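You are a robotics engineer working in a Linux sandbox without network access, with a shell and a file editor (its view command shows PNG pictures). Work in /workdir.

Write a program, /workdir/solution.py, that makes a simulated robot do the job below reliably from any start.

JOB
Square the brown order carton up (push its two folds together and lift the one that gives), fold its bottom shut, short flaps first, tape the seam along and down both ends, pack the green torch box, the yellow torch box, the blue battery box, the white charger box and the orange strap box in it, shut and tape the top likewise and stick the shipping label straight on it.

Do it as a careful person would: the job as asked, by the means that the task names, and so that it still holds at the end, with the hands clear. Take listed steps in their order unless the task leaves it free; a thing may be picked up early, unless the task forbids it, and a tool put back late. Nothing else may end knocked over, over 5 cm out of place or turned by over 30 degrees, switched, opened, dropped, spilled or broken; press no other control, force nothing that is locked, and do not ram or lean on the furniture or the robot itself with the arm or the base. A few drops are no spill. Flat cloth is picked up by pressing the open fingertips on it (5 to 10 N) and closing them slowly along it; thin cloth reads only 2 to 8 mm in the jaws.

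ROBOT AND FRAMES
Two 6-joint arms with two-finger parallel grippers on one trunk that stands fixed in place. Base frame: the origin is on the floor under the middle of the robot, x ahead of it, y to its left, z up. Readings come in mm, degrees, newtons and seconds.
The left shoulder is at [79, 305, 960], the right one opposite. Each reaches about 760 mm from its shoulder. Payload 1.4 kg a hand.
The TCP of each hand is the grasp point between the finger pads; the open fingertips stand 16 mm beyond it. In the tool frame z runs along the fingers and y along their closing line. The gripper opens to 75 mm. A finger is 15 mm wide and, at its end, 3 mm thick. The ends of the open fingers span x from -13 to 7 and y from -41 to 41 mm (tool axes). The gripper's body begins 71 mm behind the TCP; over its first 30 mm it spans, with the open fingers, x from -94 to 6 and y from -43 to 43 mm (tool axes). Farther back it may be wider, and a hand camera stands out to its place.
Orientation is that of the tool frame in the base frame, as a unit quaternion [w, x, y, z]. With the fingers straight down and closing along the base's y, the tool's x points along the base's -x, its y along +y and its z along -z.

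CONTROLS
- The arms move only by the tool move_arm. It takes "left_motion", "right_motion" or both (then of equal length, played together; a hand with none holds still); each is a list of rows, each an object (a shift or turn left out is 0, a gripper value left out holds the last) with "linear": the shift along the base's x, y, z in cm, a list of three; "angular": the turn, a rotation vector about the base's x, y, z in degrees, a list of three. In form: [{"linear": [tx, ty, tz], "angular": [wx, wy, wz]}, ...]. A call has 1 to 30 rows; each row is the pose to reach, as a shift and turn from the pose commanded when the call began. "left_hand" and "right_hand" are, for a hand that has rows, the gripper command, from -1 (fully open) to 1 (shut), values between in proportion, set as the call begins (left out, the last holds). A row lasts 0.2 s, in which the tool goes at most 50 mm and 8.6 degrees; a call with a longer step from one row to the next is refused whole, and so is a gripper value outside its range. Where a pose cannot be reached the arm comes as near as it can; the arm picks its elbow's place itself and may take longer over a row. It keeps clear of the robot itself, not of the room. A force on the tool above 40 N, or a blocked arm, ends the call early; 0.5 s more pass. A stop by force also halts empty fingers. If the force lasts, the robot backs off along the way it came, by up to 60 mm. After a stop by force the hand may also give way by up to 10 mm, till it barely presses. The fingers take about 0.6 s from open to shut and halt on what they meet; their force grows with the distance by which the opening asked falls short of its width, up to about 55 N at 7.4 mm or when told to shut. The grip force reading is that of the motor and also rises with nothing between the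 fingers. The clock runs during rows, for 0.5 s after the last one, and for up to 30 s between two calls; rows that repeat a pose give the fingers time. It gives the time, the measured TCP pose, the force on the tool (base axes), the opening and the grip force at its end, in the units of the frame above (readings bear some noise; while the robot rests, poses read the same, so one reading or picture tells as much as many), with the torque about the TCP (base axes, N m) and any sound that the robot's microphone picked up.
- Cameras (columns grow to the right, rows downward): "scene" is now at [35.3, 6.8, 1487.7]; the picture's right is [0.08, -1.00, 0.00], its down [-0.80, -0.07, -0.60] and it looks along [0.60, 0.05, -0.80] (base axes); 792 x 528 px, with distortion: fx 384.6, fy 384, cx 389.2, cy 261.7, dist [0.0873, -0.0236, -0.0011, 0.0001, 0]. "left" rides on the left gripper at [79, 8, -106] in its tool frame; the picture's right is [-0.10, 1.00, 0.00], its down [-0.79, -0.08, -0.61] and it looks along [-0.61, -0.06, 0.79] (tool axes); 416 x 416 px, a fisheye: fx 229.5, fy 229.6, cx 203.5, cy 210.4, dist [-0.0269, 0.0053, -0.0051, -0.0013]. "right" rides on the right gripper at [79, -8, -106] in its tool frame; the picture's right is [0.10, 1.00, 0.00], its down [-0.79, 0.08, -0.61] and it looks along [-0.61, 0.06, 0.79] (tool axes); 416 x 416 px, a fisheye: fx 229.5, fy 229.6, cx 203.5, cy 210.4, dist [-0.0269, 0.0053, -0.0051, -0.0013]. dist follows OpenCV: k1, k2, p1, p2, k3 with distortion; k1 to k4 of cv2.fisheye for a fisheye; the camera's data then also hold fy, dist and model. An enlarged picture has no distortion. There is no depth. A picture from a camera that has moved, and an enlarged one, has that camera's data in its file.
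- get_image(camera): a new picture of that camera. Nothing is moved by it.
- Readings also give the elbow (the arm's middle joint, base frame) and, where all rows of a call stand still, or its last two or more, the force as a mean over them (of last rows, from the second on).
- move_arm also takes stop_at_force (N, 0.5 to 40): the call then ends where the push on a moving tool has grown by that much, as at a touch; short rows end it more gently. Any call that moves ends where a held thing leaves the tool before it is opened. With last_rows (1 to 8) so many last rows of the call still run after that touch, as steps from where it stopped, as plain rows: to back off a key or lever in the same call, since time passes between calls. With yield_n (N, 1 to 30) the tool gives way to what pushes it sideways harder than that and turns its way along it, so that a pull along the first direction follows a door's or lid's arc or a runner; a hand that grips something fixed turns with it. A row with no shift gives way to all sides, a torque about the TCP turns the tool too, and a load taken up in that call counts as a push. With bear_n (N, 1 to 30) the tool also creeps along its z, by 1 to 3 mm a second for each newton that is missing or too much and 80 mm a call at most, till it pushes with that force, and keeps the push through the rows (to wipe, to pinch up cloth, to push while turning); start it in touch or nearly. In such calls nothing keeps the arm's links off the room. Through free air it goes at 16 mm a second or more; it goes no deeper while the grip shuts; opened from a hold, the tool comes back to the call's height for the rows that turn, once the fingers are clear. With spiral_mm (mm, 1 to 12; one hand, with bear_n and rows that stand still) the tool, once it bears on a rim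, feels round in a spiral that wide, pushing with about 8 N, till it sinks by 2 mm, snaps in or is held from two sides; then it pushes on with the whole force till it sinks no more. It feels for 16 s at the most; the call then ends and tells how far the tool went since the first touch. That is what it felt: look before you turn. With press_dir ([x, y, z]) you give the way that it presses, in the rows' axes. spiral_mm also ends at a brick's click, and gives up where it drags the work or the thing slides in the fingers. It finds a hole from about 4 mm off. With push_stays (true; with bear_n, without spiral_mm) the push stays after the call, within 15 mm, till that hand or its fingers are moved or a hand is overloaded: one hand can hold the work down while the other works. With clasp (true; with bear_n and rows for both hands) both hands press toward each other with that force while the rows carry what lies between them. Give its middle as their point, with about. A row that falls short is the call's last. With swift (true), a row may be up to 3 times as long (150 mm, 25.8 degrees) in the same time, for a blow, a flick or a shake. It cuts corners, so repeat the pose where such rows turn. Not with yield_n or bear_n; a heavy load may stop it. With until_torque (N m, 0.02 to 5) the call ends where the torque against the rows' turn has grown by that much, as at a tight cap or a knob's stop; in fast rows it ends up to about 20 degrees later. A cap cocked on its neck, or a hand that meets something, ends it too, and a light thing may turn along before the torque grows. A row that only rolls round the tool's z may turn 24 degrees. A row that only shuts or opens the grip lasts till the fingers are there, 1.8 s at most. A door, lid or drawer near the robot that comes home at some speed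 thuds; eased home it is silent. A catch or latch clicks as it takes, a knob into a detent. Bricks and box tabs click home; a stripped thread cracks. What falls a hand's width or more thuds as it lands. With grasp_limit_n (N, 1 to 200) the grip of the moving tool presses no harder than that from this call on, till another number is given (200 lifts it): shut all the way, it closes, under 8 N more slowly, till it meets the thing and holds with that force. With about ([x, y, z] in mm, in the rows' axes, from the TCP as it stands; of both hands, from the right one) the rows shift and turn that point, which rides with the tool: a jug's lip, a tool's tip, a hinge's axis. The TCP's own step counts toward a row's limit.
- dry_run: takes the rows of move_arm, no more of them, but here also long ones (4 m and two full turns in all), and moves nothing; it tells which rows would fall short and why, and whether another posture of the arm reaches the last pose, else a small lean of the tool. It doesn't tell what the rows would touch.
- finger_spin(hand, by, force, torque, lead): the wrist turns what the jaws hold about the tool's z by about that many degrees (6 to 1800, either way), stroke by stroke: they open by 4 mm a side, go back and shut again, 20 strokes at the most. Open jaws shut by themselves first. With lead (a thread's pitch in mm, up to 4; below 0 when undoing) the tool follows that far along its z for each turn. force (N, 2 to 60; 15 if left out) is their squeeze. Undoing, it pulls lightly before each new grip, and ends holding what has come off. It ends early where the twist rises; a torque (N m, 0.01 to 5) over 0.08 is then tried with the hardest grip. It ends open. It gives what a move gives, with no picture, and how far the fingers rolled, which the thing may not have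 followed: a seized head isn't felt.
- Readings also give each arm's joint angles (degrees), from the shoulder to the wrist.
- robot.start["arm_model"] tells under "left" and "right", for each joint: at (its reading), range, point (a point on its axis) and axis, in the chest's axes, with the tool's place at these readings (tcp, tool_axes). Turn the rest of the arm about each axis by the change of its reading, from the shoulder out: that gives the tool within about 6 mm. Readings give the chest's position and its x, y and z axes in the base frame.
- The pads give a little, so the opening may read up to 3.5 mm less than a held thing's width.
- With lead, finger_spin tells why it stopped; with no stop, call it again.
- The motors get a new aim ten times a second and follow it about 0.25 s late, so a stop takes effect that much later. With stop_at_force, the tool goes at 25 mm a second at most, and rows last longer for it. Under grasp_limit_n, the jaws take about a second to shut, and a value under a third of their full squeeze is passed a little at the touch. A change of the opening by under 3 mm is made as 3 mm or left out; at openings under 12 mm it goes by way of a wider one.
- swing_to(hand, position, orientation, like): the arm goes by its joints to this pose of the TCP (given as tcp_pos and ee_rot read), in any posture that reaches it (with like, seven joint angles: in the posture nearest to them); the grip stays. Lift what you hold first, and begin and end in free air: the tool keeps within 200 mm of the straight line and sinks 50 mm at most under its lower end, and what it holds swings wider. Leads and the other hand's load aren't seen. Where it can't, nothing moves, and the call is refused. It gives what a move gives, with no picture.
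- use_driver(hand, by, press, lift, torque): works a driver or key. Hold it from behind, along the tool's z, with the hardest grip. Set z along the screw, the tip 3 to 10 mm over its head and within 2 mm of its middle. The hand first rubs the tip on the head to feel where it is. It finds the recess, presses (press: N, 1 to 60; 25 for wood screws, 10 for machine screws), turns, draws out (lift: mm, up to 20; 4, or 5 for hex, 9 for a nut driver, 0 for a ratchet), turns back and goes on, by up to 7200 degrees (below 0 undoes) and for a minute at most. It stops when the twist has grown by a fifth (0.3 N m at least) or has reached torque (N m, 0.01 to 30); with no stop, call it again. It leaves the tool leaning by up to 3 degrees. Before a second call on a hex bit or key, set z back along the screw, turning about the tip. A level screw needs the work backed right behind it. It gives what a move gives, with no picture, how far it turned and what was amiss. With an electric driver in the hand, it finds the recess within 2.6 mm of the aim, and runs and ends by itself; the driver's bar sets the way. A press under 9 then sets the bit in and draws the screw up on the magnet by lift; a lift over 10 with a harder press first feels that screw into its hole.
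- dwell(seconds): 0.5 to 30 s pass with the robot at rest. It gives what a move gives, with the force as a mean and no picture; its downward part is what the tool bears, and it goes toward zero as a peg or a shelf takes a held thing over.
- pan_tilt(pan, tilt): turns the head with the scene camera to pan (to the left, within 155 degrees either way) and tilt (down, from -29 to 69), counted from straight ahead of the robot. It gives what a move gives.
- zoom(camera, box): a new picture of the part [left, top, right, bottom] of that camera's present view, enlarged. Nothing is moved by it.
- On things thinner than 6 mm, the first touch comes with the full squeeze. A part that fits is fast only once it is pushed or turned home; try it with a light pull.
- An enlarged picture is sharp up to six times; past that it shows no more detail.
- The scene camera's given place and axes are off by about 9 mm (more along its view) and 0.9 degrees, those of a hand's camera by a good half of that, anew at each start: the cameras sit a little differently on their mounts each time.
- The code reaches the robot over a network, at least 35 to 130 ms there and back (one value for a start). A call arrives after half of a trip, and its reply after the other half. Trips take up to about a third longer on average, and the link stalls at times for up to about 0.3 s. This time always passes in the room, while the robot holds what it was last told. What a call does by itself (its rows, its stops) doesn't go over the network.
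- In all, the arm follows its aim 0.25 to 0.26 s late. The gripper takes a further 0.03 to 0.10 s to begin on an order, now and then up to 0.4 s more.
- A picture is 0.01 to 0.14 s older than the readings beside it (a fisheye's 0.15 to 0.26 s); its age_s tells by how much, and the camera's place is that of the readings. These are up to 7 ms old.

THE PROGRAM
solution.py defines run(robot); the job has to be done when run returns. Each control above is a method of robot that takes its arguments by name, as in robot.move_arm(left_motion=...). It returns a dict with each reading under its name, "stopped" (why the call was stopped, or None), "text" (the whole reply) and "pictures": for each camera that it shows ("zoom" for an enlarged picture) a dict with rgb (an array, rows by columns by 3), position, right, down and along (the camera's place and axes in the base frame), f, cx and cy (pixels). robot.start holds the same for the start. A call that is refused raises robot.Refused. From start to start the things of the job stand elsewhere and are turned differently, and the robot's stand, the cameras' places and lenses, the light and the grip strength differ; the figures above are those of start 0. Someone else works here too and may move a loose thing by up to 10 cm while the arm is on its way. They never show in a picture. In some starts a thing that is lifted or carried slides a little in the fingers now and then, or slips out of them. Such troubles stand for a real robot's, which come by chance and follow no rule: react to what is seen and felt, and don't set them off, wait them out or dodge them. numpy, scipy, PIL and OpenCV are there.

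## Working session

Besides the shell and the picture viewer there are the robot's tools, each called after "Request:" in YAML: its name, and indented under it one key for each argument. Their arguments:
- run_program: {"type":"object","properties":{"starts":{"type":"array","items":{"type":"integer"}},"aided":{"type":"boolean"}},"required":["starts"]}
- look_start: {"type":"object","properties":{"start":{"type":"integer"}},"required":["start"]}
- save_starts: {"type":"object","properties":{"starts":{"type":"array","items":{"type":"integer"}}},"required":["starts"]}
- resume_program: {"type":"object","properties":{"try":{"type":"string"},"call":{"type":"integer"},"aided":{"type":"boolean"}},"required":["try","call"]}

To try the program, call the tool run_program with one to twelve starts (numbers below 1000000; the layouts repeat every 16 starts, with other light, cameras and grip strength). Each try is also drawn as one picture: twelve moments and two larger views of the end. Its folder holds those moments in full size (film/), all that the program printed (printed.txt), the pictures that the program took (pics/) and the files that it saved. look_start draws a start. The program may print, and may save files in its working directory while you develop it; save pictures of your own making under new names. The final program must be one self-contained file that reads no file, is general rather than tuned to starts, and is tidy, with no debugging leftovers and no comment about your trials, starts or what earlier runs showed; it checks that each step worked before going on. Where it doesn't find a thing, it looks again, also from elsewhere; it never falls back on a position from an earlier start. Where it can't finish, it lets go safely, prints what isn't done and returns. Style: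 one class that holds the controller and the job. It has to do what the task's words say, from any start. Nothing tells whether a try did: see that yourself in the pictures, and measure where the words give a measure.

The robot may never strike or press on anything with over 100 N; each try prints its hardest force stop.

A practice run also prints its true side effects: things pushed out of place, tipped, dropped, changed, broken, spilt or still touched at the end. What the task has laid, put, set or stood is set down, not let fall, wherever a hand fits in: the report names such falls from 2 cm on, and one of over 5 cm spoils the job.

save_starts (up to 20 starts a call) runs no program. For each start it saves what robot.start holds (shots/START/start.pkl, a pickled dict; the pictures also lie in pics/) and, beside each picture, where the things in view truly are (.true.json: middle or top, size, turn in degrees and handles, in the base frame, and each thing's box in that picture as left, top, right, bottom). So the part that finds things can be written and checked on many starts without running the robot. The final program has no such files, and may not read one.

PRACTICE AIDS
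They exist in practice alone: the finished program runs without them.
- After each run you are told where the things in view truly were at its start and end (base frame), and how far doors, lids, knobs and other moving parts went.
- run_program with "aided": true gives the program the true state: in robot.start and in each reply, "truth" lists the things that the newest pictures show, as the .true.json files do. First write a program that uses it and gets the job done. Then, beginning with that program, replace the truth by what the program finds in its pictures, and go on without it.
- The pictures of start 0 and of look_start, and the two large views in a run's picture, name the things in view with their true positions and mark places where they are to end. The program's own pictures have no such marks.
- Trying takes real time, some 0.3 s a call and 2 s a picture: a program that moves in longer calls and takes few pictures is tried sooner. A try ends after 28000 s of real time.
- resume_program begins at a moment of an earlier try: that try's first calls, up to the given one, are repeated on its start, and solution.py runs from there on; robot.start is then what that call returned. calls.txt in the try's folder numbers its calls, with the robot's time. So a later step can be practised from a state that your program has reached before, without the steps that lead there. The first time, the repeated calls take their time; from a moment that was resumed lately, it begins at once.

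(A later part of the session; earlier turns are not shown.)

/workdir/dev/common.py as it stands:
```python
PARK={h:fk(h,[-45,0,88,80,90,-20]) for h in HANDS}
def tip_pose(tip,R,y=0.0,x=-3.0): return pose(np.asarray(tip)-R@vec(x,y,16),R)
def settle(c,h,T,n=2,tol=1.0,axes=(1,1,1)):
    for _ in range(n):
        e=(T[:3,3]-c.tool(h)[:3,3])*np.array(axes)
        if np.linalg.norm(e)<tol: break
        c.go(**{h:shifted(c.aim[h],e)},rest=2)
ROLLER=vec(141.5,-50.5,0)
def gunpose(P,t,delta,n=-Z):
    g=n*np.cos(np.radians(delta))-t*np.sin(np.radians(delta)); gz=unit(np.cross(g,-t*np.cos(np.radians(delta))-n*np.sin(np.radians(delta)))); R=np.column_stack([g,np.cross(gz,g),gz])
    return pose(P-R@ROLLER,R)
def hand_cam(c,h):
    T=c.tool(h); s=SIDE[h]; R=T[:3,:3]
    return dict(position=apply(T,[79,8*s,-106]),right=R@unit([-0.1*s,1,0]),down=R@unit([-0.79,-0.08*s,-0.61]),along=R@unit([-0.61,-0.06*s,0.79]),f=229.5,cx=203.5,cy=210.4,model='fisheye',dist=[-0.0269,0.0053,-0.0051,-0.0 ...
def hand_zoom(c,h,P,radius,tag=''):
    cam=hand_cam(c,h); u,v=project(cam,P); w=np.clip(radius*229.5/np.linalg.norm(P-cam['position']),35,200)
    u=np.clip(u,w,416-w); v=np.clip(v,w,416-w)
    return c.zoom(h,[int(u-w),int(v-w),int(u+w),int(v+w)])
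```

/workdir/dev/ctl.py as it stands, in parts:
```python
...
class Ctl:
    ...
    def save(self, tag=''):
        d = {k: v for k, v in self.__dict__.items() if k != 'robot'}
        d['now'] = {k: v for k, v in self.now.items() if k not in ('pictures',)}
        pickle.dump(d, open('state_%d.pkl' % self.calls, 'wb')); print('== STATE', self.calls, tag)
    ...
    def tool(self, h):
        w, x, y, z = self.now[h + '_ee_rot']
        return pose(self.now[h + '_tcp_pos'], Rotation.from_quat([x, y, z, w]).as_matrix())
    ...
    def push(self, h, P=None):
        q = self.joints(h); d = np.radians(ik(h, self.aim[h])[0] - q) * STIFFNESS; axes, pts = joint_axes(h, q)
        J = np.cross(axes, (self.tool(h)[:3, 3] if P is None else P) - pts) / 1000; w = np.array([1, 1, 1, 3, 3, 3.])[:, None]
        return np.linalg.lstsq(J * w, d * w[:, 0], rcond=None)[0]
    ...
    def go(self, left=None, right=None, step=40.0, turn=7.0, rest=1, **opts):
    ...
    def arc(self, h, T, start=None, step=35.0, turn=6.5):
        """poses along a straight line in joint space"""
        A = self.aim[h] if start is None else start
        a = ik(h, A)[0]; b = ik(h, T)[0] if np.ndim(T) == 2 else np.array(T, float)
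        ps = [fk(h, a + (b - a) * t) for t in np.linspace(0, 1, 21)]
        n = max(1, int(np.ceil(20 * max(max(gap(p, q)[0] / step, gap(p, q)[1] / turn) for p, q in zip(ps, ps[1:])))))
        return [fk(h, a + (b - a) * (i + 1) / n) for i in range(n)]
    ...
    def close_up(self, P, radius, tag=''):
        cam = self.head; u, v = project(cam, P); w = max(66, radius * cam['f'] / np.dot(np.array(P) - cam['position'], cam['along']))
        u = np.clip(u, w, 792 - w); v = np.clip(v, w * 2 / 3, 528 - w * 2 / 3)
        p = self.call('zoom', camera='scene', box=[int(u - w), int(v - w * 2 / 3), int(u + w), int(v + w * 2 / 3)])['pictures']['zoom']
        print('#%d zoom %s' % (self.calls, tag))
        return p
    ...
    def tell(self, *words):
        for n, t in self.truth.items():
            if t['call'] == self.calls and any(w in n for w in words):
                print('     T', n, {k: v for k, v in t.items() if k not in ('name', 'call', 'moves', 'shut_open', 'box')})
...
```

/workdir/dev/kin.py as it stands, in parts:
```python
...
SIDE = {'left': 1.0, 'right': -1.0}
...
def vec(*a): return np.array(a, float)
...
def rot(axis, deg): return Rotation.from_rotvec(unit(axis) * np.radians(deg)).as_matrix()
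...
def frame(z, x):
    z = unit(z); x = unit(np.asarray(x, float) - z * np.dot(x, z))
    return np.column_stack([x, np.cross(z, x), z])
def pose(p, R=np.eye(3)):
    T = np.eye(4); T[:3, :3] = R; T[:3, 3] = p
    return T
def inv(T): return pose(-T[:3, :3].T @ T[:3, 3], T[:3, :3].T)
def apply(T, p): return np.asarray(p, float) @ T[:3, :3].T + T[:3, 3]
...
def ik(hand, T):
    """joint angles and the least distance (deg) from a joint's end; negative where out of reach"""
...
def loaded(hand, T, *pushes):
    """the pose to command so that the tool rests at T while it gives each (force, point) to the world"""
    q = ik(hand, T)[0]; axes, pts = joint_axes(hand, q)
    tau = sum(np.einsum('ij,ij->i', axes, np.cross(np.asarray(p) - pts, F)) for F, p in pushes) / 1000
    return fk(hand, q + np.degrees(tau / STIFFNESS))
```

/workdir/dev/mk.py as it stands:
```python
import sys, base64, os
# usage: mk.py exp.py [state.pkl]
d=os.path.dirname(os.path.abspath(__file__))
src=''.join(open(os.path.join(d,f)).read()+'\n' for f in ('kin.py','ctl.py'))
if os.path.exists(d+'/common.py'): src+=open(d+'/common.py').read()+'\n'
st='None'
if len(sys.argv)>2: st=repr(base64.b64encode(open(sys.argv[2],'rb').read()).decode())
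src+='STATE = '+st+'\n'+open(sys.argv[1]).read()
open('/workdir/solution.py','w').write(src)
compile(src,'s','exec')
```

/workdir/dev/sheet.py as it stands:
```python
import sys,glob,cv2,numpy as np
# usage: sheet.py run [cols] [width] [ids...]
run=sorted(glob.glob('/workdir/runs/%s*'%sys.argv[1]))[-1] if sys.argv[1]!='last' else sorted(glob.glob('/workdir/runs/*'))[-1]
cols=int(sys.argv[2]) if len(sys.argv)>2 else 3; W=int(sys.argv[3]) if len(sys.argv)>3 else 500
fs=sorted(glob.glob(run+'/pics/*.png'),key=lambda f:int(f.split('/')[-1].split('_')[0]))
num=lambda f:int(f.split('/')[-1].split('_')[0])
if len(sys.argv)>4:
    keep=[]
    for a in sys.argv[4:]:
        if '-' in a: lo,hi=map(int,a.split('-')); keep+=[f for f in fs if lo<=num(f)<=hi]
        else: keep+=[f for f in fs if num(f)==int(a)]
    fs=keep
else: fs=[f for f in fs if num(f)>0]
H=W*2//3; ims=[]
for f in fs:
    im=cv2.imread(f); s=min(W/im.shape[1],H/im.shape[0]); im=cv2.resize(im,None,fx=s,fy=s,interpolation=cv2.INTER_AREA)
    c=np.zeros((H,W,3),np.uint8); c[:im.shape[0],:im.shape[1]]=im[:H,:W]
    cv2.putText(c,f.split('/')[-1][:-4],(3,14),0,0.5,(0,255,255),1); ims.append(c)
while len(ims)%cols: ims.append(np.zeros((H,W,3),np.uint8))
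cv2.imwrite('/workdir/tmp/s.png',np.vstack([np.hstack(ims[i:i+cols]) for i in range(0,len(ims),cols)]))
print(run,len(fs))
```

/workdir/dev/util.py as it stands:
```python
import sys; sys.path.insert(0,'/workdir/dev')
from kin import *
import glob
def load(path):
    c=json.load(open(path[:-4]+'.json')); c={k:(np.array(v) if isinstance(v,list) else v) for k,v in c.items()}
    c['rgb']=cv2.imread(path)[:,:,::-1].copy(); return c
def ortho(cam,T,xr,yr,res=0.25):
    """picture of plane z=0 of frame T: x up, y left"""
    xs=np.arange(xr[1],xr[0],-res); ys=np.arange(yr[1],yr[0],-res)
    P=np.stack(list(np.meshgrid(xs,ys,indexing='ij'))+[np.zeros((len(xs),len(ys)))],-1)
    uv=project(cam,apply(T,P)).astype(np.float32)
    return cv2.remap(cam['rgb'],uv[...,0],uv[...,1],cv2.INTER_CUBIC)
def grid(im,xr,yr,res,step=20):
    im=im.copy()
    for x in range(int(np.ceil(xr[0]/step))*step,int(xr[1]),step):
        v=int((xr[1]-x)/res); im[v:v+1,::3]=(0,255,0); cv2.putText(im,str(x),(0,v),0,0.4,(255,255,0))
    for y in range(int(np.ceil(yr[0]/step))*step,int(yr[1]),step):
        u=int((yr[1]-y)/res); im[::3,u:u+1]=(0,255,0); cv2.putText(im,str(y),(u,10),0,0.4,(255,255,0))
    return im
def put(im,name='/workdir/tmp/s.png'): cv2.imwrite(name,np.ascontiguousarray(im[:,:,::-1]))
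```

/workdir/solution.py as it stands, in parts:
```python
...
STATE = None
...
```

```bash
cd /workdir; cat > dev/e6.py <<'E'
def run(robot):
    c=Ctl(robot,STATE)
    H=pose([-52,-17,-6],rot(Z,5)@rot(Y,-25)@frame(-Z,-X))
    t=-rot(Z,25)@X; mid=vec(430,30,754+12)
    def at(s,d,F=0,up=0,pull=0):
        G=gunpose(mid+t*s+Z*up,t,d)
        return loaded('right',G@H,(Z*4.5,apply(G,[12,0,0])),(-Z*F+t*pull,apply(G,ROLLER)))
    def see(tag):
        G=c.tool('right')@inv(H); P=apply(G,ROLLER); print(tag,'roller',P,'push',c.push('right',P)-Z*4.5, 'M',c.now['right_moment'])
        hand_zoom(c,'left',P-t*20,130); c.tell('gun')
    c.go(left=c.arc('left',pose([350,300,900],frame(vec(0.5,-1,-0.7),-X))))
    c.go(right=c.arc('right',at(-80,20,up=80)),rest=3); see('over')
    c.go(right=[at(-80,20,up=20),at(-80,20,8)],step=10,rest=3); see('pressed')
    c.save('pressed')
    for s in (-40,20,80):
        c.go(right=at(s,20,8),step=10,rest=2); see(s)
    c.close_up(mid,250)
    c.save('drawn')
    for d in (40,60,75):
        c.go(right=at(80,d,6),step=10,rest=2); see(d)
    c.close_up(mid,250)
E
python3 dev/mk.py dev/e6.py runs/012_start8/state_12.pkl
```

```text
(no output)
```

Request:
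resume_program:
  try: "012_start8"
  call: 12
  aided: true

```text
start 8: the program ran to its end; ended at 46 s after 19 calls; force stops 0; side effects: od gun is still touched; picture: runs/013_start8/film.png
truly, at the start (base frame, mm): green torch box middle [645.0, 503.0, 776.0], turned -95.0 degrees; brown order carton inside top [377.0, 236.0, 833.0], turned -95.0 degrees; yellow torch box middle [555.0, 511.0, 776.0], turned -95.0 degrees; blue battery box middle [480.0, 570.0, 759.0], turned -95.0 degrees; white charger box middle [471.0, 467.0, 765.0], turned -95.0 degrees; orange strap box middle [405.0, 525.0, 760.0], turned -95.0 degrees; shipping label middle [470.0, -363.0, 823.0], turned -90.0 degrees; brown order carton back bottom flap middle [310.0, 61.0, 752.0], turned to 0.0 degrees (shut 90.0, open 0.0); brown order carton back wall middle [404.0, 53.0, 752.0], turned to 178.0 degrees (shut 90.0, open 0.0); brown order carton back top flap middle [497.0, 45.0, 752.0], turned to 0.0 degrees (shut 90.0, open 0.0); red tape gun middle [403.0, -208.0, 777.0], turned 0.0 degrees; brown order carton front bottom flap middle [326.0, 240.0, 742.0], turned to 0.0 degrees (shut 90.0, open 0.0); brown order carton left bottom flap middle [333.0, 275.0, 749.0], turned to 0.0 degrees (shut 90.0, open 0.0); brown order carton left wall middle [422.0, 267.0, 749.0], turned to 2.0 degrees (shut 90.0, open 0.0); brown order carton front top flap middle [513.0, 224.0, 742.0], turned to 0.0 degrees (shut 90.0, open 0.0); packing tools board middle [405.0, -293.0, 744.0], turned -90.0 degrees
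truly, at the end (base frame, mm): brown order carton middle [419.0, 232.0, 746.0], turned -95.0 degrees; green torch box middle [645.0, 503.0, 776.0], turned -95.0 degrees; brown order carton inside top [377.0, 232.0, 838.0], turned -95.0 degrees; yellow torch box middle [555.0, 511.0, 776.0], turned -95.0 degrees; blue battery box middle [480.0, 570.0, 759.0], turned -95.0 degrees; white charger box middle [471.0, 467.0, 765.0], turned -95.0 degrees; orange strap box middle [405.0, 525.0, 760.0], turned -95.0 degrees; shipping label middle [470.0, -363.0, 823.0], turned -90.0 degrees; red tape gun middle [265.0, -60.0, 868.0], turned 26.0 degrees; brown order carton left bottom flap middle [333.0, 274.0, 754.0], turned to 0.0 degrees (shut 90.0, open 0.0); brown order carton left wall middle [422.0, 267.0, 754.0], turned to 2.0 degrees (shut 90.0, open 0.0); brown order carton front bottom flap middle [326.0, 240.0, 746.0], turned to -0.0 degrees (shut 90.0, open 0.0); brown order carton right bottom flap middle [311.0, 25.0, 742.0], turned to 0.0 degrees (shut 90.0, open 0.0); brown order carton back bottom flap middle [310.0, 61.0, 750.0], turned to 0.0 degrees (shut 90.0, open 0.0); brown order carton left top flap middle [512.0, 259.0, 754.0], turned to 0.0 degrees (shut 90.0, open 0.0); brown order carton front top flap middle [513.0, 224.0, 746.0], turned to 0.0 degrees (shut 90.0, open 0.0)
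truly, parts that move: brown order carton back bottom flap turns from 90 (shut) to 0 (open) degrees: 0 at the start, 0 to 0 on the way, 0 at the end; brown order carton back wall turns from 90 (shut) to 0 (open) degrees: 178 at the start, 178 to 178 on the way, 178 at the end; brown order carton back top flap turns from 90 (shut) to 0 (open) degrees: 0 at the start, 0 to 0.4 on the way, 0.3 at the end; brown order carton front bottom flap turns from 90 (shut) to 0 (open) degrees: 0 at the start, 0 to 0 on the way, -0 at the end; brown order carton left bottom flap turns from 90 (shut) to 0 (open) degrees: 0 at the start, 0 to 0 on the way, 0 at the end; brown order carton left wall turns from 90 (shut) to 0 (open) degrees: 2 at the start, 2 to 2 on the way, 2 at the end; brown order carton front top flap turns from 90 (shut) to 0 (open) degrees: 0 at the start, 0 to 0 on the way, 0 at the end; brown order carton right bottom flap turns from 90 (shut) to 0 (open) degrees: -0 at the start, -0 to -0 on the way, 0 at the end
 e [ 2.9  3.8 20.2] F [ 1.9 -0.1  3.8] P [-1.2 -1.6 -3.3] w 21.8 q [23 45 80 34 24 85]
-40 roller [470.1  47.5 764.3] push [-0.2 -0.6 -7.3] M [0.09, -0.15, -0.03]
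#19 zoom left
     T red tape gun {'centre': [478.0, 35.0, 913.0], 'size': [307.0, 125.0, 58.0], 'yaw': 25.0, 'tilt': 91, 'foot_top_z': [748.0, 1079.0], 'handles': [[435.0, 16.0, 997.0]]}
#20  r p [379.1  12.6 956.4] e [ 2.6  2.7 16.6] F [0.3 0.3 3.7] P [-1.  -1.1 -3. ] w 21.8 q [ 22  34 100  28  24  84]
20 roller [412.7  20.4 763. ] push [-0.2 -0.4 -7.1] M [0.11, -0.08, 0.01]
#21 zoom left
     T red tape gun {'centre': [422.0, 11.0, 913.0], 'size': [307.0, 125.0, 58.0], 'yaw': 26.0, 'tilt': 91, 'foot_top_z': [747.0, 1078.0], 'handles': [[380.0, -8.0, 996.0]]}
#22  r p [322.9 -13.  955.7] e [ 0.9  2.5 13.6] F [0.6 0.4 2.4] P [-0.3 -0.8 -2.8] w 21.8 q [ 22  23 117  23  24  83]
80 roller [353.1  -7.4 761.6] push [ 0.2  0.  -7.3] M [0.12, -0.03, -0.03]
#23 zoom left
     T red tape gun {'centre': [365.0, -15.0, 911.0], 'size': [307.0, 125.0, 58.0], 'yaw': 25.0, 'tilt': 91, 'foot_top_z': [746.0, 1077.0], 'handles': [[325.0, -33.0, 996.0]]}
#24 zoom 
== STATE 24 drawn
#25  r p [263.7 -40.  935.4] e [1.  1.6 8.2] F [0.8 0.1 0.7] P [-0.3 -0.9 -2.1] w 21.8 q [ 21  13 144 -12  22  82]
40 roller [349.6  -5.4 762.1] push [ 0.1  0.3 -6.5] M [0.13, -0.17, 0.04]
#26 zoom left
     T red tape gun {'centre': [316.0, -36.0, 905.0], 'size': [307.0, 125.0, 58.0], 'yaw': 26.0, 'tilt': 92, 'foot_top_z': [744.0, 1066.0], 'handles': [[253.0, -66.0, 970.0]]}
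#27  r p [216.5 -62.4 891.6] e [2.3 1.4 8. ] F [-0.1  1.2  0.8] P [-0.7 -1.2 -3.7] w 21.8 q [ 20  27 164 -68  20  84]
60 roller [352.8  -3.5 762.9] push [-0.4 -0.5 -6.9] M [0.18, -0.47, 0.09]
#28 zoom left
     T red tape gun {'centre': [276.0, -55.0, 880.0], 'size': [307.0, 125.0, 58.0], 'yaw': 26.0, 'tilt': 92, 'foot_top_z': [744.0, 1016.0], 'handles': [[196.0, -94.0, 916.0]]}
   margin right -30.911569596048267
   ! ['right hand out of reach, approached as far as the arm can: row 3 (row 3: joint 4 at its end (1 is at the shoulder); short by 7.0 mm and 2.0 degrees)']
   STOPPED None
#29  r p [204.7 -68.6 872.7] e [0. 0. 0.] F [0.8 0.3 3.1] P [ 0.2 -0.2 -0. ] w 21.8 q [ 19  41 166 -92  19  84]
75 roller [353.6  -3.2 762.5] push [ 0.1  0.2 -4.6] M [0.15, -0.55, -0.04]
#30 zoom left
     T red tape gun {'centre': [265.0, -60.0, 868.0], 'size': [307.0, 125.0, 58.0], 'yaw': 26.0, 'tilt': 92, 'foot_top_z': [744.0, 991.0], 'handles': [[183.0, -101.0, 892.0]]}
#31 zoom
```

```bash
cd /workdir; python3 dev/sheet.py last 4 420; head -12 runs/013_start8/printed.txt | cut -c1-200
```

```text
/workdir/runs/013_start8 11
#13  l p [351.7 304.  901.5] e [1.7 4.  1.5] F [1.9 3.1 0.1] P [ 0.8 -2.4 -1.6] w 75.0 q [-28  17 120  45  32 -18]
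#14  r p [ 468.5   53.2 1042.7] e [  3.9  -1.4 -28.3] F [-1.7 -0.6 -5.2] P [0.9 1.5 4.4] w 21.8 q [22 52 47 60 24 84]
over roller [504.9  62.1 849.8] push [-0.   0.8 -0.9] M [-0.04, 0.11, 0.01]
#15 zoom left
     T red tape gun {'centre': [511.0, 49.0, 996.0], 'size': [307.0, 125.0, 58.0], 'yaw': 25.0, 'tilt': 91, 'foot_top_z': [831.0, 1162.0], 'handles': [[470.0, 31.0, 1080.0]]}
#16  r p [466.9  52.9 958.8] e [-0.8  0.6 23.8] F [-0.6 -1.1  4.2] P [ 0.4  0.9 -3.5] w 21.8 q [23 54 62 44 25 86]
pressed roller [496.2  57.  764.6] push [ 0.5  1.4 -8.9] M [-0.18, 0.03, -0.04]
#17 zoom left
     T red tape gun {'centre': [509.0, 48.0, 914.0], 'size': [307.0, 125.0, 58.0], 'yaw': 24.0, 'tilt': 90, 'foot_top_z': [749.0, 1079.0], 'handles': [[470.0, 31.0, 999.0]]}
== STATE 17 pressed
#18  r p [434.   39.1 957.2] e [ 2.9  3.8 20.2] F [ 1.9 -0.1  3.8] P [-1.2 -1.6 -3.3] w 21.8 q [23 45 80 34 24 85]
-40 roller [470.1  47.5 764.3] push [-0.2 -0.6 -7.3] M [0.09, -0.15, -0.03]
```

View /workdir/tmp/s.png

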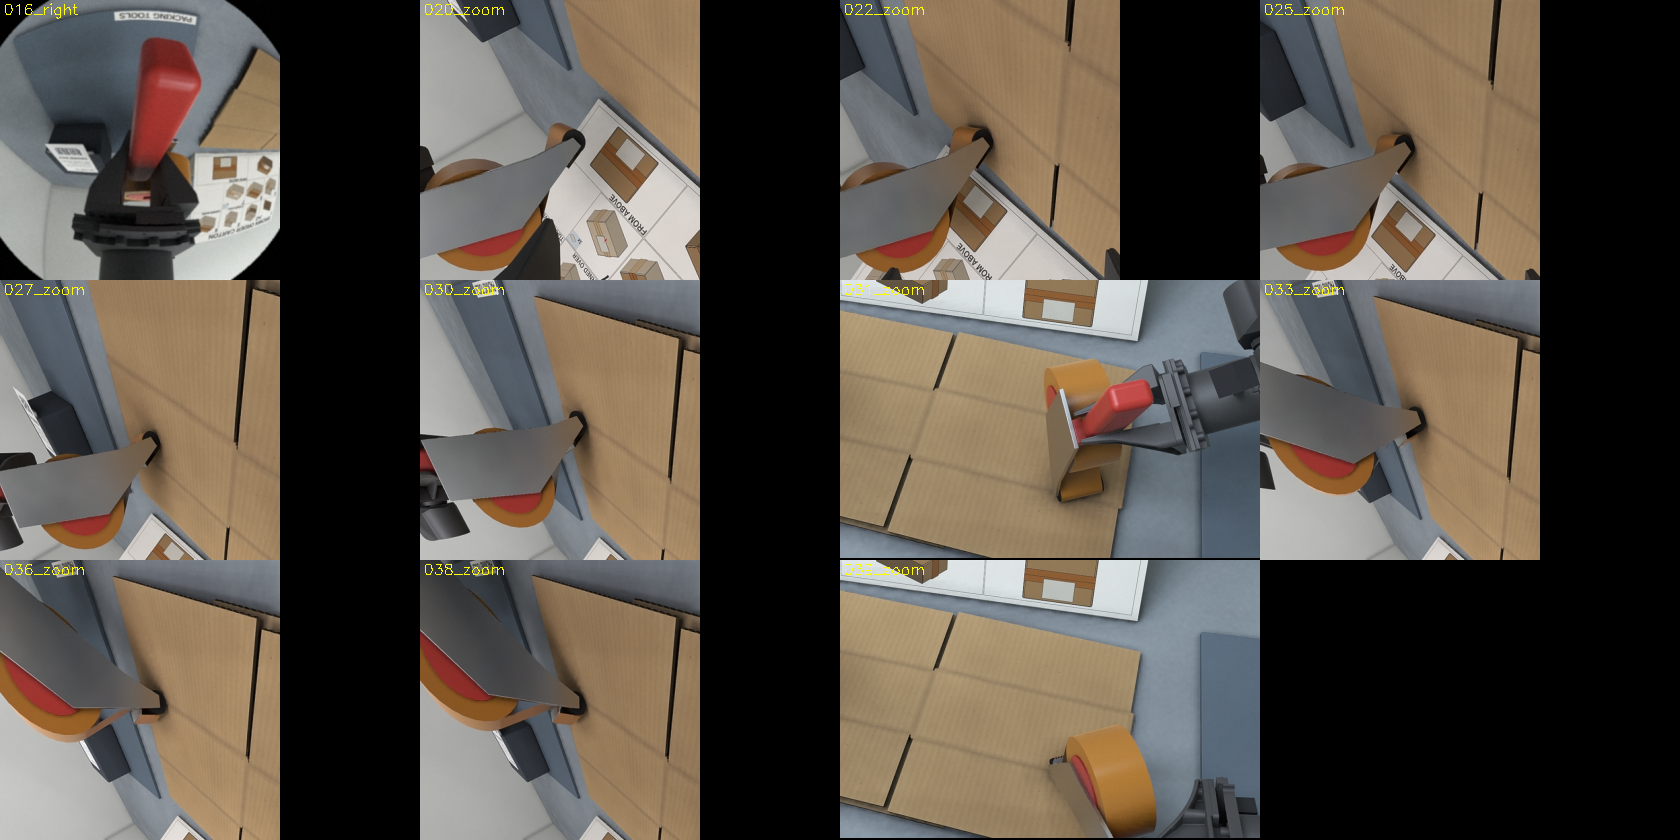

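```bash
cd /workdir; cat > dev/e6.py <<'E'
def run(robot):
    c=Ctl(robot,STATE); c.verbose=False
    H=pose([-52,-17,-6],rot(Z,5)@rot(Y,-25)@frame(-Z,-X))
    t=-rot(Z,25)@X; mid=vec(430,30,754+12)
    def at(s,d,F=0,up=0,pull=0):
        G=gunpose(mid+t*s+Z*up,t,d)
        return loaded('right',G@H,(Z*4.5,apply(G,[12,0,0])),(-Z*F+t*pull,apply(G,ROLLER)))
    def see(tag):
        G=c.tool('right')@inv(H); P=apply(G,ROLLER); print(tag,'roller',P,'push',c.push('right',P)-Z*4.5, 'M',c.now['right_moment'])
        c.close_up(P-t*30,130)
    c.go(right=at(-40,20,8),step=10,rest=2); see('back')
    c.go(right=at(-40,20,20),step=10,rest=5); c.go(right=at(40,20,20),step=10,rest=2); see('20N')
    c.go(right=at(-40,50,12),step=10,rest=5); c.go(right=at(40,50,12),step=10,rest=2); see('d50')
    c.go(right=at(-60,68,12),step=10,rest=5); c.go(right=at(10,68,12),step=10,rest=2); see('d68')
    c.go(right=at(0,0,12),step=10,rest=5); c.go(right=at(70,0,12),step=10,rest=2); see('d0')
    c.go(right=at(40,-25,12),step=10,rest=5); c.go(right=at(110,-25,12),step=10,rest=2); see('d-25')
E
python3 dev/mk.py dev/e6.py runs/013_start8/state_24.pkl; cat runs/013_start8/calls.txt | head -30
```

```text
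1 4.8 s move_arm
2 5.0 s get_image
3 8.2 s move_arm
4 9.7 s move_arm
5 11.4 s move_arm
6 11.5 s get_image
7 13.7 s move_arm
8 13.9 s zoom
9 17.1 s move_arm
10 19.8 s dwell
11 19.9 s zoom
12 20.0 s get_image
13 22.9 s move_arm
14 27.4 s move_arm
15 27.5 s zoom
16 31.8 s move_arm
17 31.9 s zoom
18 34.0 s move_arm
19 34.1 s zoom
20 36.6 s move_arm
21 36.7 s zoom
22 39.2 s move_arm
23 39.3 s zoom
24 39.5 s zoom
25 41.9 s move_arm
26 42.0 s zoom
27 44.5 s move_arm
28 44.6 s zoom
29 45.9 s move_arm
30 46.0 s zoom
```

Request:
resume_program:
  try: "013_start8"
  call: 24
  aided: false

```text
start 8: the program ran to its end; ended at 74 s after 17 calls; force stops 0; side effects: od gun is still touched; picture: runs/014_start8/film.png
truly, at the start (base frame, mm): green torch box middle [645.0, 503.0, 776.0], turned -95.0 degrees; brown order carton inside top [377.0, 236.0, 833.0], turned -95.0 degrees; yellow torch box middle [555.0, 511.0, 776.0], turned -95.0 degrees; blue battery box middle [480.0, 570.0, 759.0], turned -95.0 degrees; white charger box middle [471.0, 467.0, 765.0], turned -95.0 degrees; orange strap box middle [405.0, 525.0, 760.0], turned -95.0 degrees; shipping label middle [470.0, -363.0, 823.0], turned -90.0 degrees; brown order carton back bottom flap middle [310.0, 61.0, 752.0], turned to 0.0 degrees (shut 90.0, open 0.0); brown order carton back wall middle [404.0, 53.0, 752.0], turned to 178.0 degrees (shut 90.0, open 0.0); brown order carton back top flap middle [497.0, 45.0, 752.0], turned to 0.0 degrees (shut 90.0, open 0.0); red tape gun middle [403.0, -208.0, 777.0], turned 0.0 degrees; brown order carton front bottom flap middle [326.0, 240.0, 742.0], turned to 0.0 degrees (shut 90.0, open 0.0); brown order carton left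 bottom flap middle [333.0, 275.0, 749.0], turned to 0.0 degrees (shut 90.0, open 0.0); brown order carton left wall middle [422.0, 267.0, 749.0], turned to 2.0 degrees (shut 90.0, open 0.0); brown order carton front top flap middle [513.0, 224.0, 742.0], turned to 0.0 degrees (shut 90.0, open 0.0); packing tools board middle [405.0, -293.0, 744.0], turned -90.0 degrees
truly, at the end (base frame, mm): brown order carton middle [419.0, 232.0, 746.0], turned -95.0 degrees; green torch box middle [645.0, 503.0, 776.0], turned -95.0 degrees; brown order carton inside top [377.0, 232.0, 838.0], turned -95.0 degrees; yellow torch box middle [555.0, 511.0, 776.0], turned -95.0 degrees; blue battery box middle [480.0, 570.0, 759.0], turned -95.0 degrees; white charger box middle [471.0, 467.0, 765.0], turned -95.0 degrees; orange strap box middle [405.0, 525.0, 760.0], turned -95.0 degrees; shipping label middle [470.0, -363.0, 823.0], turned -90.0 degrees; red tape gun middle [444.0, 20.0, 865.0], turned -158.0 degrees; brown order carton left bottom flap middle [333.0, 274.0, 754.0], turned to 0.0 degrees (shut 90.0, open 0.0); brown order carton left wall middle [422.0, 267.0, 754.0], turned to 2.0 degrees (shut 90.0, open 0.0); brown order carton front bottom flap middle [326.0, 240.0, 746.0], turned to -0.0 degrees (shut 90.0, open 0.0); brown order carton back wall middle [404.0, 52.0, 750.0], turned to 178.0 degrees (shut 90.0, open 0.0); brown order carton back top flap middle [497.0, 44.0, 750.0], turned to 0.3 degrees (shut 90.0, open 0.0); brown order carton back bottom flap middle [310.0, 61.0, 750.0], turned to 0.3 degrees (shut 90.0, open 0.0); brown order carton left top flap middle [512.0, 259.0, 754.0], turned to 0.0 degrees (shut 90.0, open 0.0)
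truly, parts that move: brown order carton back bottom flap turns from 90 (shut) to 0 (open) degrees: 0 at the start, 0 to 0.3 on the way, 0.3 at the end; brown order carton back wall turns from 90 (shut) to 0 (open) degrees: 178 at the start, 178 to 178 on the way, 178 at the end; brown order carton back top flap turns from 90 (shut) to 0 (open) degrees: 0 at the start, 0 to 0.4 on the way, 0.3 at the end; brown order carton front bottom flap turns from 90 (shut) to 0 (open) degrees: 0 at the start, 0 to 0 on the way, -0 at the end; brown order carton left bottom flap turns from 90 (shut) to 0 (open) degrees: 0 at the start, 0 to 0 on the way, 0 at the end; brown order carton left wall turns from 90 (shut) to 0 (open) degrees: 2 at the start, 2 to 2 on the way, 2 at the end; brown order carton front top flap turns from 90 (shut) to 0 (open) degrees: 0 at the start, 0 to 0 on the way, 0 at the end; brown order carton right bottom flap turns from 90 (shut) to 0 (open) degrees: -0 at the start, -0 to -0 on the way, 0 at the end
back roller [452.1  39.6 763.1] push [ 1.   1.5 -8.9] M [-0.09, 0.13, 0.03]
#26 zoom 
20N roller [400.6  10.6 758.3] push [ -0.6  -1.3 -17.5] M [0.38, -0.59, 0.04]
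#29 zoom 
d50 roller [392.3   8.4 759.1] push [ -1.   -0.5 -11.6] M [0.37, -1.07, 0.06]
#32 zoom 
d68 roller [419.4  21.6 755.6] push [ -1.2  -0.8 -12.1] M [0.46, -1.42, 0.02]
#35 zoom 
d0 roller [376.2   0.4 759.3] push [  0.3  -0.1 -10.6] M [0.02, 0.33, -0.02]
#38 zoom 
   margin right -11.682228724764812
   ! ['right hand out of reach, approached as far as the arm can: row 7 (row 7: joint 4 at its end (1 is at the shoulder); short by 4.0 mm and 1.0 degrees)']
   STOPPED None
#39  r p [456.7  50.7 927.5] e [0. 0. 0.] F [-10.3   0.1   8.2] P [0.2 0.  0. ] w 23.0 q [23 72 34 86 24 89]
d-25 roller [352.6  -8.7 743.7] push [ 1.5 -1.1 -8.6] M [-0.35, 1.13, 0.03]
#41 zoom
```

```bash
cd /workdir; python3 dev/sheet.py last 3 480 36-99
```

```text
/workdir/runs/014_start8 5
```

View /workdir/tmp/s.png

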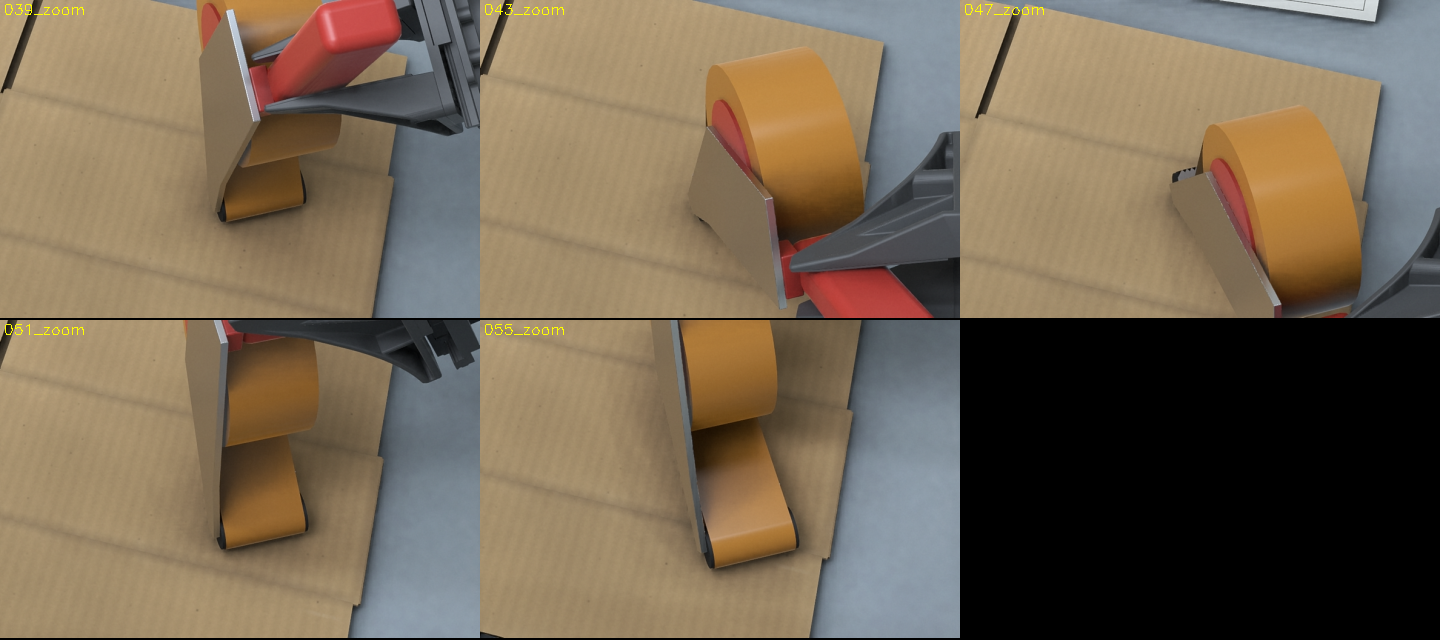

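```bash
cd /workdir
cat > tmp/t.py <<'E'
import sys; sys.path.insert(0,'/workdir/dev')
from util import *
HANDS=('left','right'); exec(open('/workdir/dev/common.py').read())
def clasp(h,W,phi):
    s=SIDE[h]; f=np.radians(phi); R=frame([np.cos(f),-s*np.sin(f),0],[-np.sin(f),-s*np.cos(f),0])
    return W@pose(vec(0,s*127,0)-R@vec(7,0,16),R)
print('clasp: allowed pitch range per place')
for phi in (45,55,65):
  for z in (830,915):
    for yc in (0,60,120):
      out=[]
      for xc in (320,360,400,440,480,520):
        ok=[p for p in range(-30,140,5) if min(ik(h,clasp(h,pose([xc,yc,z],rot(Y,p)),phi))[1] for h in HANDS)>3]
        out.append('%d:%s'%(xc,(min(ok),max(ok)) if ok else None))
      print(phi,z,yc,' '.join(out))
print('reverse grip: allowed lean')
for gam in (0,-20,20):
  H=pose([-45,-17,-6],rot(Y,-gam)@frame(-Z,X))
  for top in (938,848):
    for xc in (340,400,460,520):
      out=[]
      for y in (-140,0,140,240):
        ok=[d for d in range(-60,110,5) if ik('right',gunpose(vec(xc,y,top),Y,d)@H)[1]>3]
        out.append('%d:%s'%(y,(min(ok),max(ok),len(ok)*5-5-max(ok)+min(ok)) if ok else None))
      print(gam,top,xc,' '.join(out))
E
python3 tmp/t.py
```

```text
clasp: allowed pitch range per place
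45 830 0 320:(35, 135) 360:(30, 135) 400:(25, 130) 440:(20, 125) 480:(15, 115) 520:(10, 110)
45 830 60 320:(40, 135) 360:(35, 135) 400:(30, 125) 440:(20, 120) 480:(15, 110) 520:(10, 105)
45 830 120 320:(40, 45) 360:(30, 55) 400:(25, 65) 440:(20, 110) 480:(15, 105) 520:(10, 95)
45 915 0 320:(30, 130) 360:(15, 125) 400:(15, 120) 440:(10, 115) 480:(5, 110) 520:(0, 100)
45 915 60 320:(25, 125) 360:(20, 120) 400:(15, 115) 440:(10, 110) 480:(5, 100) 520:(0, 95)
45 915 120 320:(20, 45) 360:(15, 55) 400:(10, 65) 440:(10, 80) 480:(5, 95) 520:(0, 90)
55 830 0 320:(35, 135) 360:(30, 135) 400:(25, 135) 440:(15, 130) 480:(10, 120) 520:(5, 110)
55 830 60 320:(40, 135) 360:(35, 135) 400:(25, 130) 440:(20, 120) 480:(15, 110) 520:(5, 105)
55 830 120 320:(40, 45) 360:(35, 55) 400:(25, 60) 440:(20, 70) 480:(10, 85) 520:(5, 95)
55 915 0 320:(20, 135) 360:(15, 130) 400:(10, 125) 440:(5, 120) 480:(0, 110) 520:(-5, 105)
55 915 60 320:(20, 125) 360:(15, 120) 400:(10, 115) 440:(5, 110) 480:(0, 105) 520:(0, 95)
55 915 120 320:(20, 45) 360:(15, 55) 400:(10, 60) 440:(5, 70) 480:(0, 85) 520:(0, 85)
65 830 0 320:(30, 135) 360:(25, 135) 400:(20, 135) 440:(15, 135) 480:(5, 125) 520:(0, 115)
65 830 60 320:(40, 135) 360:(35, 135) 400:(25, 130) 440:(15, 120) 480:(10, 110) 520:(0, 100)
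65 830 120 320:(45, 45) 360:(35, 50) 400:(25, 55) 440:(15, 60) 480:(5, 65) 520:(0, 70)
65 915 0 320:(15, 135) 360:(10, 135) 400:(10, 130) 440:(5, 125) 480:(0, 115) 520:(-5, 110)
65 915 60 320:(20, 130) 360:(15, 120) 400:(10, 115) 440:(5, 110) 480:(0, 100) 520:(-5, 95)
65 915 120 320:(25, 45) 360:(15, 50) 400:(15, 55) 440:(10, 60) 480:(0, 65) 520:(0, 70)
reverse grip: allowed lean
0 938 340 -140:(-50, 105, 0) 0:(-55, 105, 0) 140:(-60, 35, 0) 240:(-60, 10, 0)
0 938 400 -140:(-60, 105, 0) 0:(-60, 105, 0) 140:(-60, 30, 0) 240:(-60, 5, 0)
0 938 460 -140:(-60, 105, 0) 0:(-60, 105, 0) 140:(-60, 25, 0) 240:(-60, 0, 0)
0 938 520 -140:(-60, 105, 0) 0:(-60, 80, 0) 140:(-60, 15, 0) 240:(-60, -10, 0)
0 848 340 -140:(-20, 100, 0) 0:(-35, 105, 0) 140:(-50, 45, 0) 240:(-60, 15, 0)
0 848 400 -140:(-35, 105, 0) 0:(-45, 105, 0) 140:(-50, 40, 0) 240:(-60, 10, 0)
0 848 460 -140:(-45, 105, 0) 0:(-45, 105, 0) 140:(-55, 35, 0) 240:(-60, 5, 0)
0 848 520 -140:(-55, 105, 0) 0:(-55, 80, 0) 140:(-60, 25, 0) 240:(-60, 0, 0)
-20 938 340 -140:(-25, 105, 0) 0:(30, 105, 0) 140:(15, 70, 0) 240:(5, 15, 0)
-20 938 400 -140:(-45, 105, 0) 0:(0, 105, 0) 140:(5, 60, 0) 240:(-10, 10, 0)
-20 938 460 -140:(-45, 105, 0) 0:(-25, 105, 0) 140:(-15, 45, 0) 240:(-25, 5, 0)
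-20 938 520 -140:(-50, 105, 0) 0:(-45, 105, 0) 140:(-50, 30, 0) 240:(-60, -5, 0)
-20 848 340 -140:None 0:(60, 105, 0) 140:(35, 70, 0) 240:(15, 20, 0)
-20 848 400 -140:(105, 105, 0) 0:(45, 105, 0) 140:(20, 60, 0) 240:(5, 15, 0)
-20 848 460 -140:(70, 105, 0) 0:(30, 105, 0) 140:(10, 50, 0) 240:(-10, 10, 0)
-20 848 520 -140:(40, 105, 0) 0:(15, 105, 0) 140:(-5, 35, 0) 240:(-25, 0, 0)
20 938 340 -140:(-60, 75, 0) 0:(-60, 35, 0) 140:(-60, 5, 0) 240:(-60, -10, 0)
20 938 400 -140:(-60, 95, -5) 0:(-60, 35, 0) 140:(-60, 5, 0) 240:(-60, -15, 0)
20 938 460 -140:(-60, 95, 0) 0:(-60, 30, 0) 140:(-60, 0, 0) 240:(-60, -15, 0)
20 938 520 -140:(-60, 100, 0) 0:(-60, 20, 0) 140:(-60, -5, 0) 240:(-60, -20, 0)
20 848 340 -140:(-50, 75, 0) 0:(-45, 45, 0) 140:(-60, 15, 0) 240:(-60, -5, 0)
20 848 400 -140:(-60, 85, 0) 0:(-60, 50, 0) 140:(-60, 15, 0) 240:(-60, -5, 0)
20 848 460 -140:(-60, 95, 0) 0:(-60, 45, 0) 140:(-60, 10, 0) 240:(-60, -10, 0)
20 848 520 -140:(-60, 100, 0) 0:(-60, 40, 0) 140:(-60, 5, 0) 240:(-60, -15, 0)
```

```bash
cd /workdir; cat > tmp/t.py <<'E'
import sys; sys.path.insert(0,'/workdir/dev')
from util import *
ims=[]
for s in range(16):
    th={}
    for f in glob.glob('shots/%d/pics/*.true.json'%s):
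        for t in json.load(open(f))['things']: th[t['name'].replace('brown order ','')]=t
    def p(n):
        t=th.get(n); return '--' if not t else '(%d,%d,%d)'%(*t.get('centre',t.get('top'))[:2],t['yaw'])
    ins=th['carton inside']; yaw=ins['yaw']+90; c=vec(*ins['top'][:2])+42*rot(Z,yaw)[:2,0]
    print(s,'C(%d,%d,%d)'%(*c,(yaw+90)%180-90),'gun',p('red tape gun'),'tb',p('packing tools board'),'lab',p('shipping label'),'ob',p('order board'),'g',p('green torch box'),'y',p('yellow torch box'),'o',p('orange strap box'))
    cam=load('shots/%d/pics/000_scene.png'%s); xr,yr=(150,900),(-600,750)
    im=grid(ortho(cam,pose([0,0,742]),xr,yr,3.4),xr,yr,3.4,200); cv2.putText(im,str(s),(30,40),0,0.8,(255,0,0),2); ims.append(im)
print(set(th))
put(np.vstack([np.hstack(ims[i:i+4]) for i in range(0,16,4)]))
E
python3 tmp/t.py
```

```text
0 C(515,127,-10) gun -- tb -- lab (631,-421,-92) ob (545,435,-79) g (663,458,-79) y (575,441,-79) o (427,412,-79)
1 C(390,179,7) gun -- tb -- lab (542,-360,-85) ob -- g (487,437,117) y (567,478,117) o (702,545,117)
2 C(449,233,10) gun (515,-161,-5) tb -- lab (568,-322,-95) ob (500,515,100) g (382,493,100) y (471,509,100) o (618,536,100)
3 C(529,130,0) gun -- tb -- lab (625,-410,-90) ob (525,440,-104) g (641,411,-104) y (554,433,-104) o (409,469,-104)
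4 C(508,77,4) gun (504,-319,-7) tb -- lab (552,-481,-97) ob -- g (758,442,-66) y (676,405,-66) o (540,344,-66)
5 C(439,130,19) gun -- tb -- lab (575,-410,-90) ob -- g (596,436,-94) y (507,442,-94) o (357,453,-94)
6 C(402,84,13) gun (458,-309,-3) tb (456,-395,-93) lab (517,-468,-93) ob (442,386,72) g (328,423,72) y (413,395,72) o (556,349,72)
7 C(435,132,9) gun (507,-260,-5) tb -- lab (559,-421,-95) ob -- g (536,411,97) y (626,422,97) o (775,440,97)
8 C(418,232,-5) gun (403,-208,0) tb (405,-293,-90) lab (470,-363,-90) ob -- g (645,503,-95) y (555,511,-95) o (405,525,-95)
9 C(398,126,3) gun -- tb -- lab (488,-412,-83) ob (457,449,-128) g (551,375,-128) y (480,431,-128) o (363,524,-128)
10 C(502,228,12) gun (568,-167,-1) tb -- lab (631,-324,-91) ob -- g (430,571,71) y (515,542,71) o (657,493,71)
11 C(515,173,-1) gun (512,-220,-6) tb -- lab (563,-381,-96) ob -- g (569,613,5) y (576,523,5) o (589,373,5)
12 C(413,76,-11) gun -- tb -- lab (529,-464,-92) ob -- g (554,423,-79) y (466,405,-79) o (319,375,-79)
13 C(493,126,-5) gun -- tb -- lab (628,-420,-91) ob -- g (682,429,-109) y (597,459,-109) o (456,508,-109)
14 C(378,103,1) gun -- tb -- lab (549,-468,-81) ob (460,356,-90) g (580,355,-90) y (490,355,-90) o (340,357,-90)
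15 C(336,176,-8) gun -- tb -- lab (493,-369,-87) ob (483,446,-92) g (603,442,-92) y (513,445,-92) o (363,450,-92)
{'carton inside', 'carton back bottom flap', 'carton left wall', 'carton front bottom flap', 'carton back top flap', 'carton front top flap', 'blue battery box', 'green torch box', 'orange strap box', 'order board', 'carton left top flap', 'white charger box', 'shipping label', 'carton back wall', 'carton left bottom flap', 'yellow torch box'}
```

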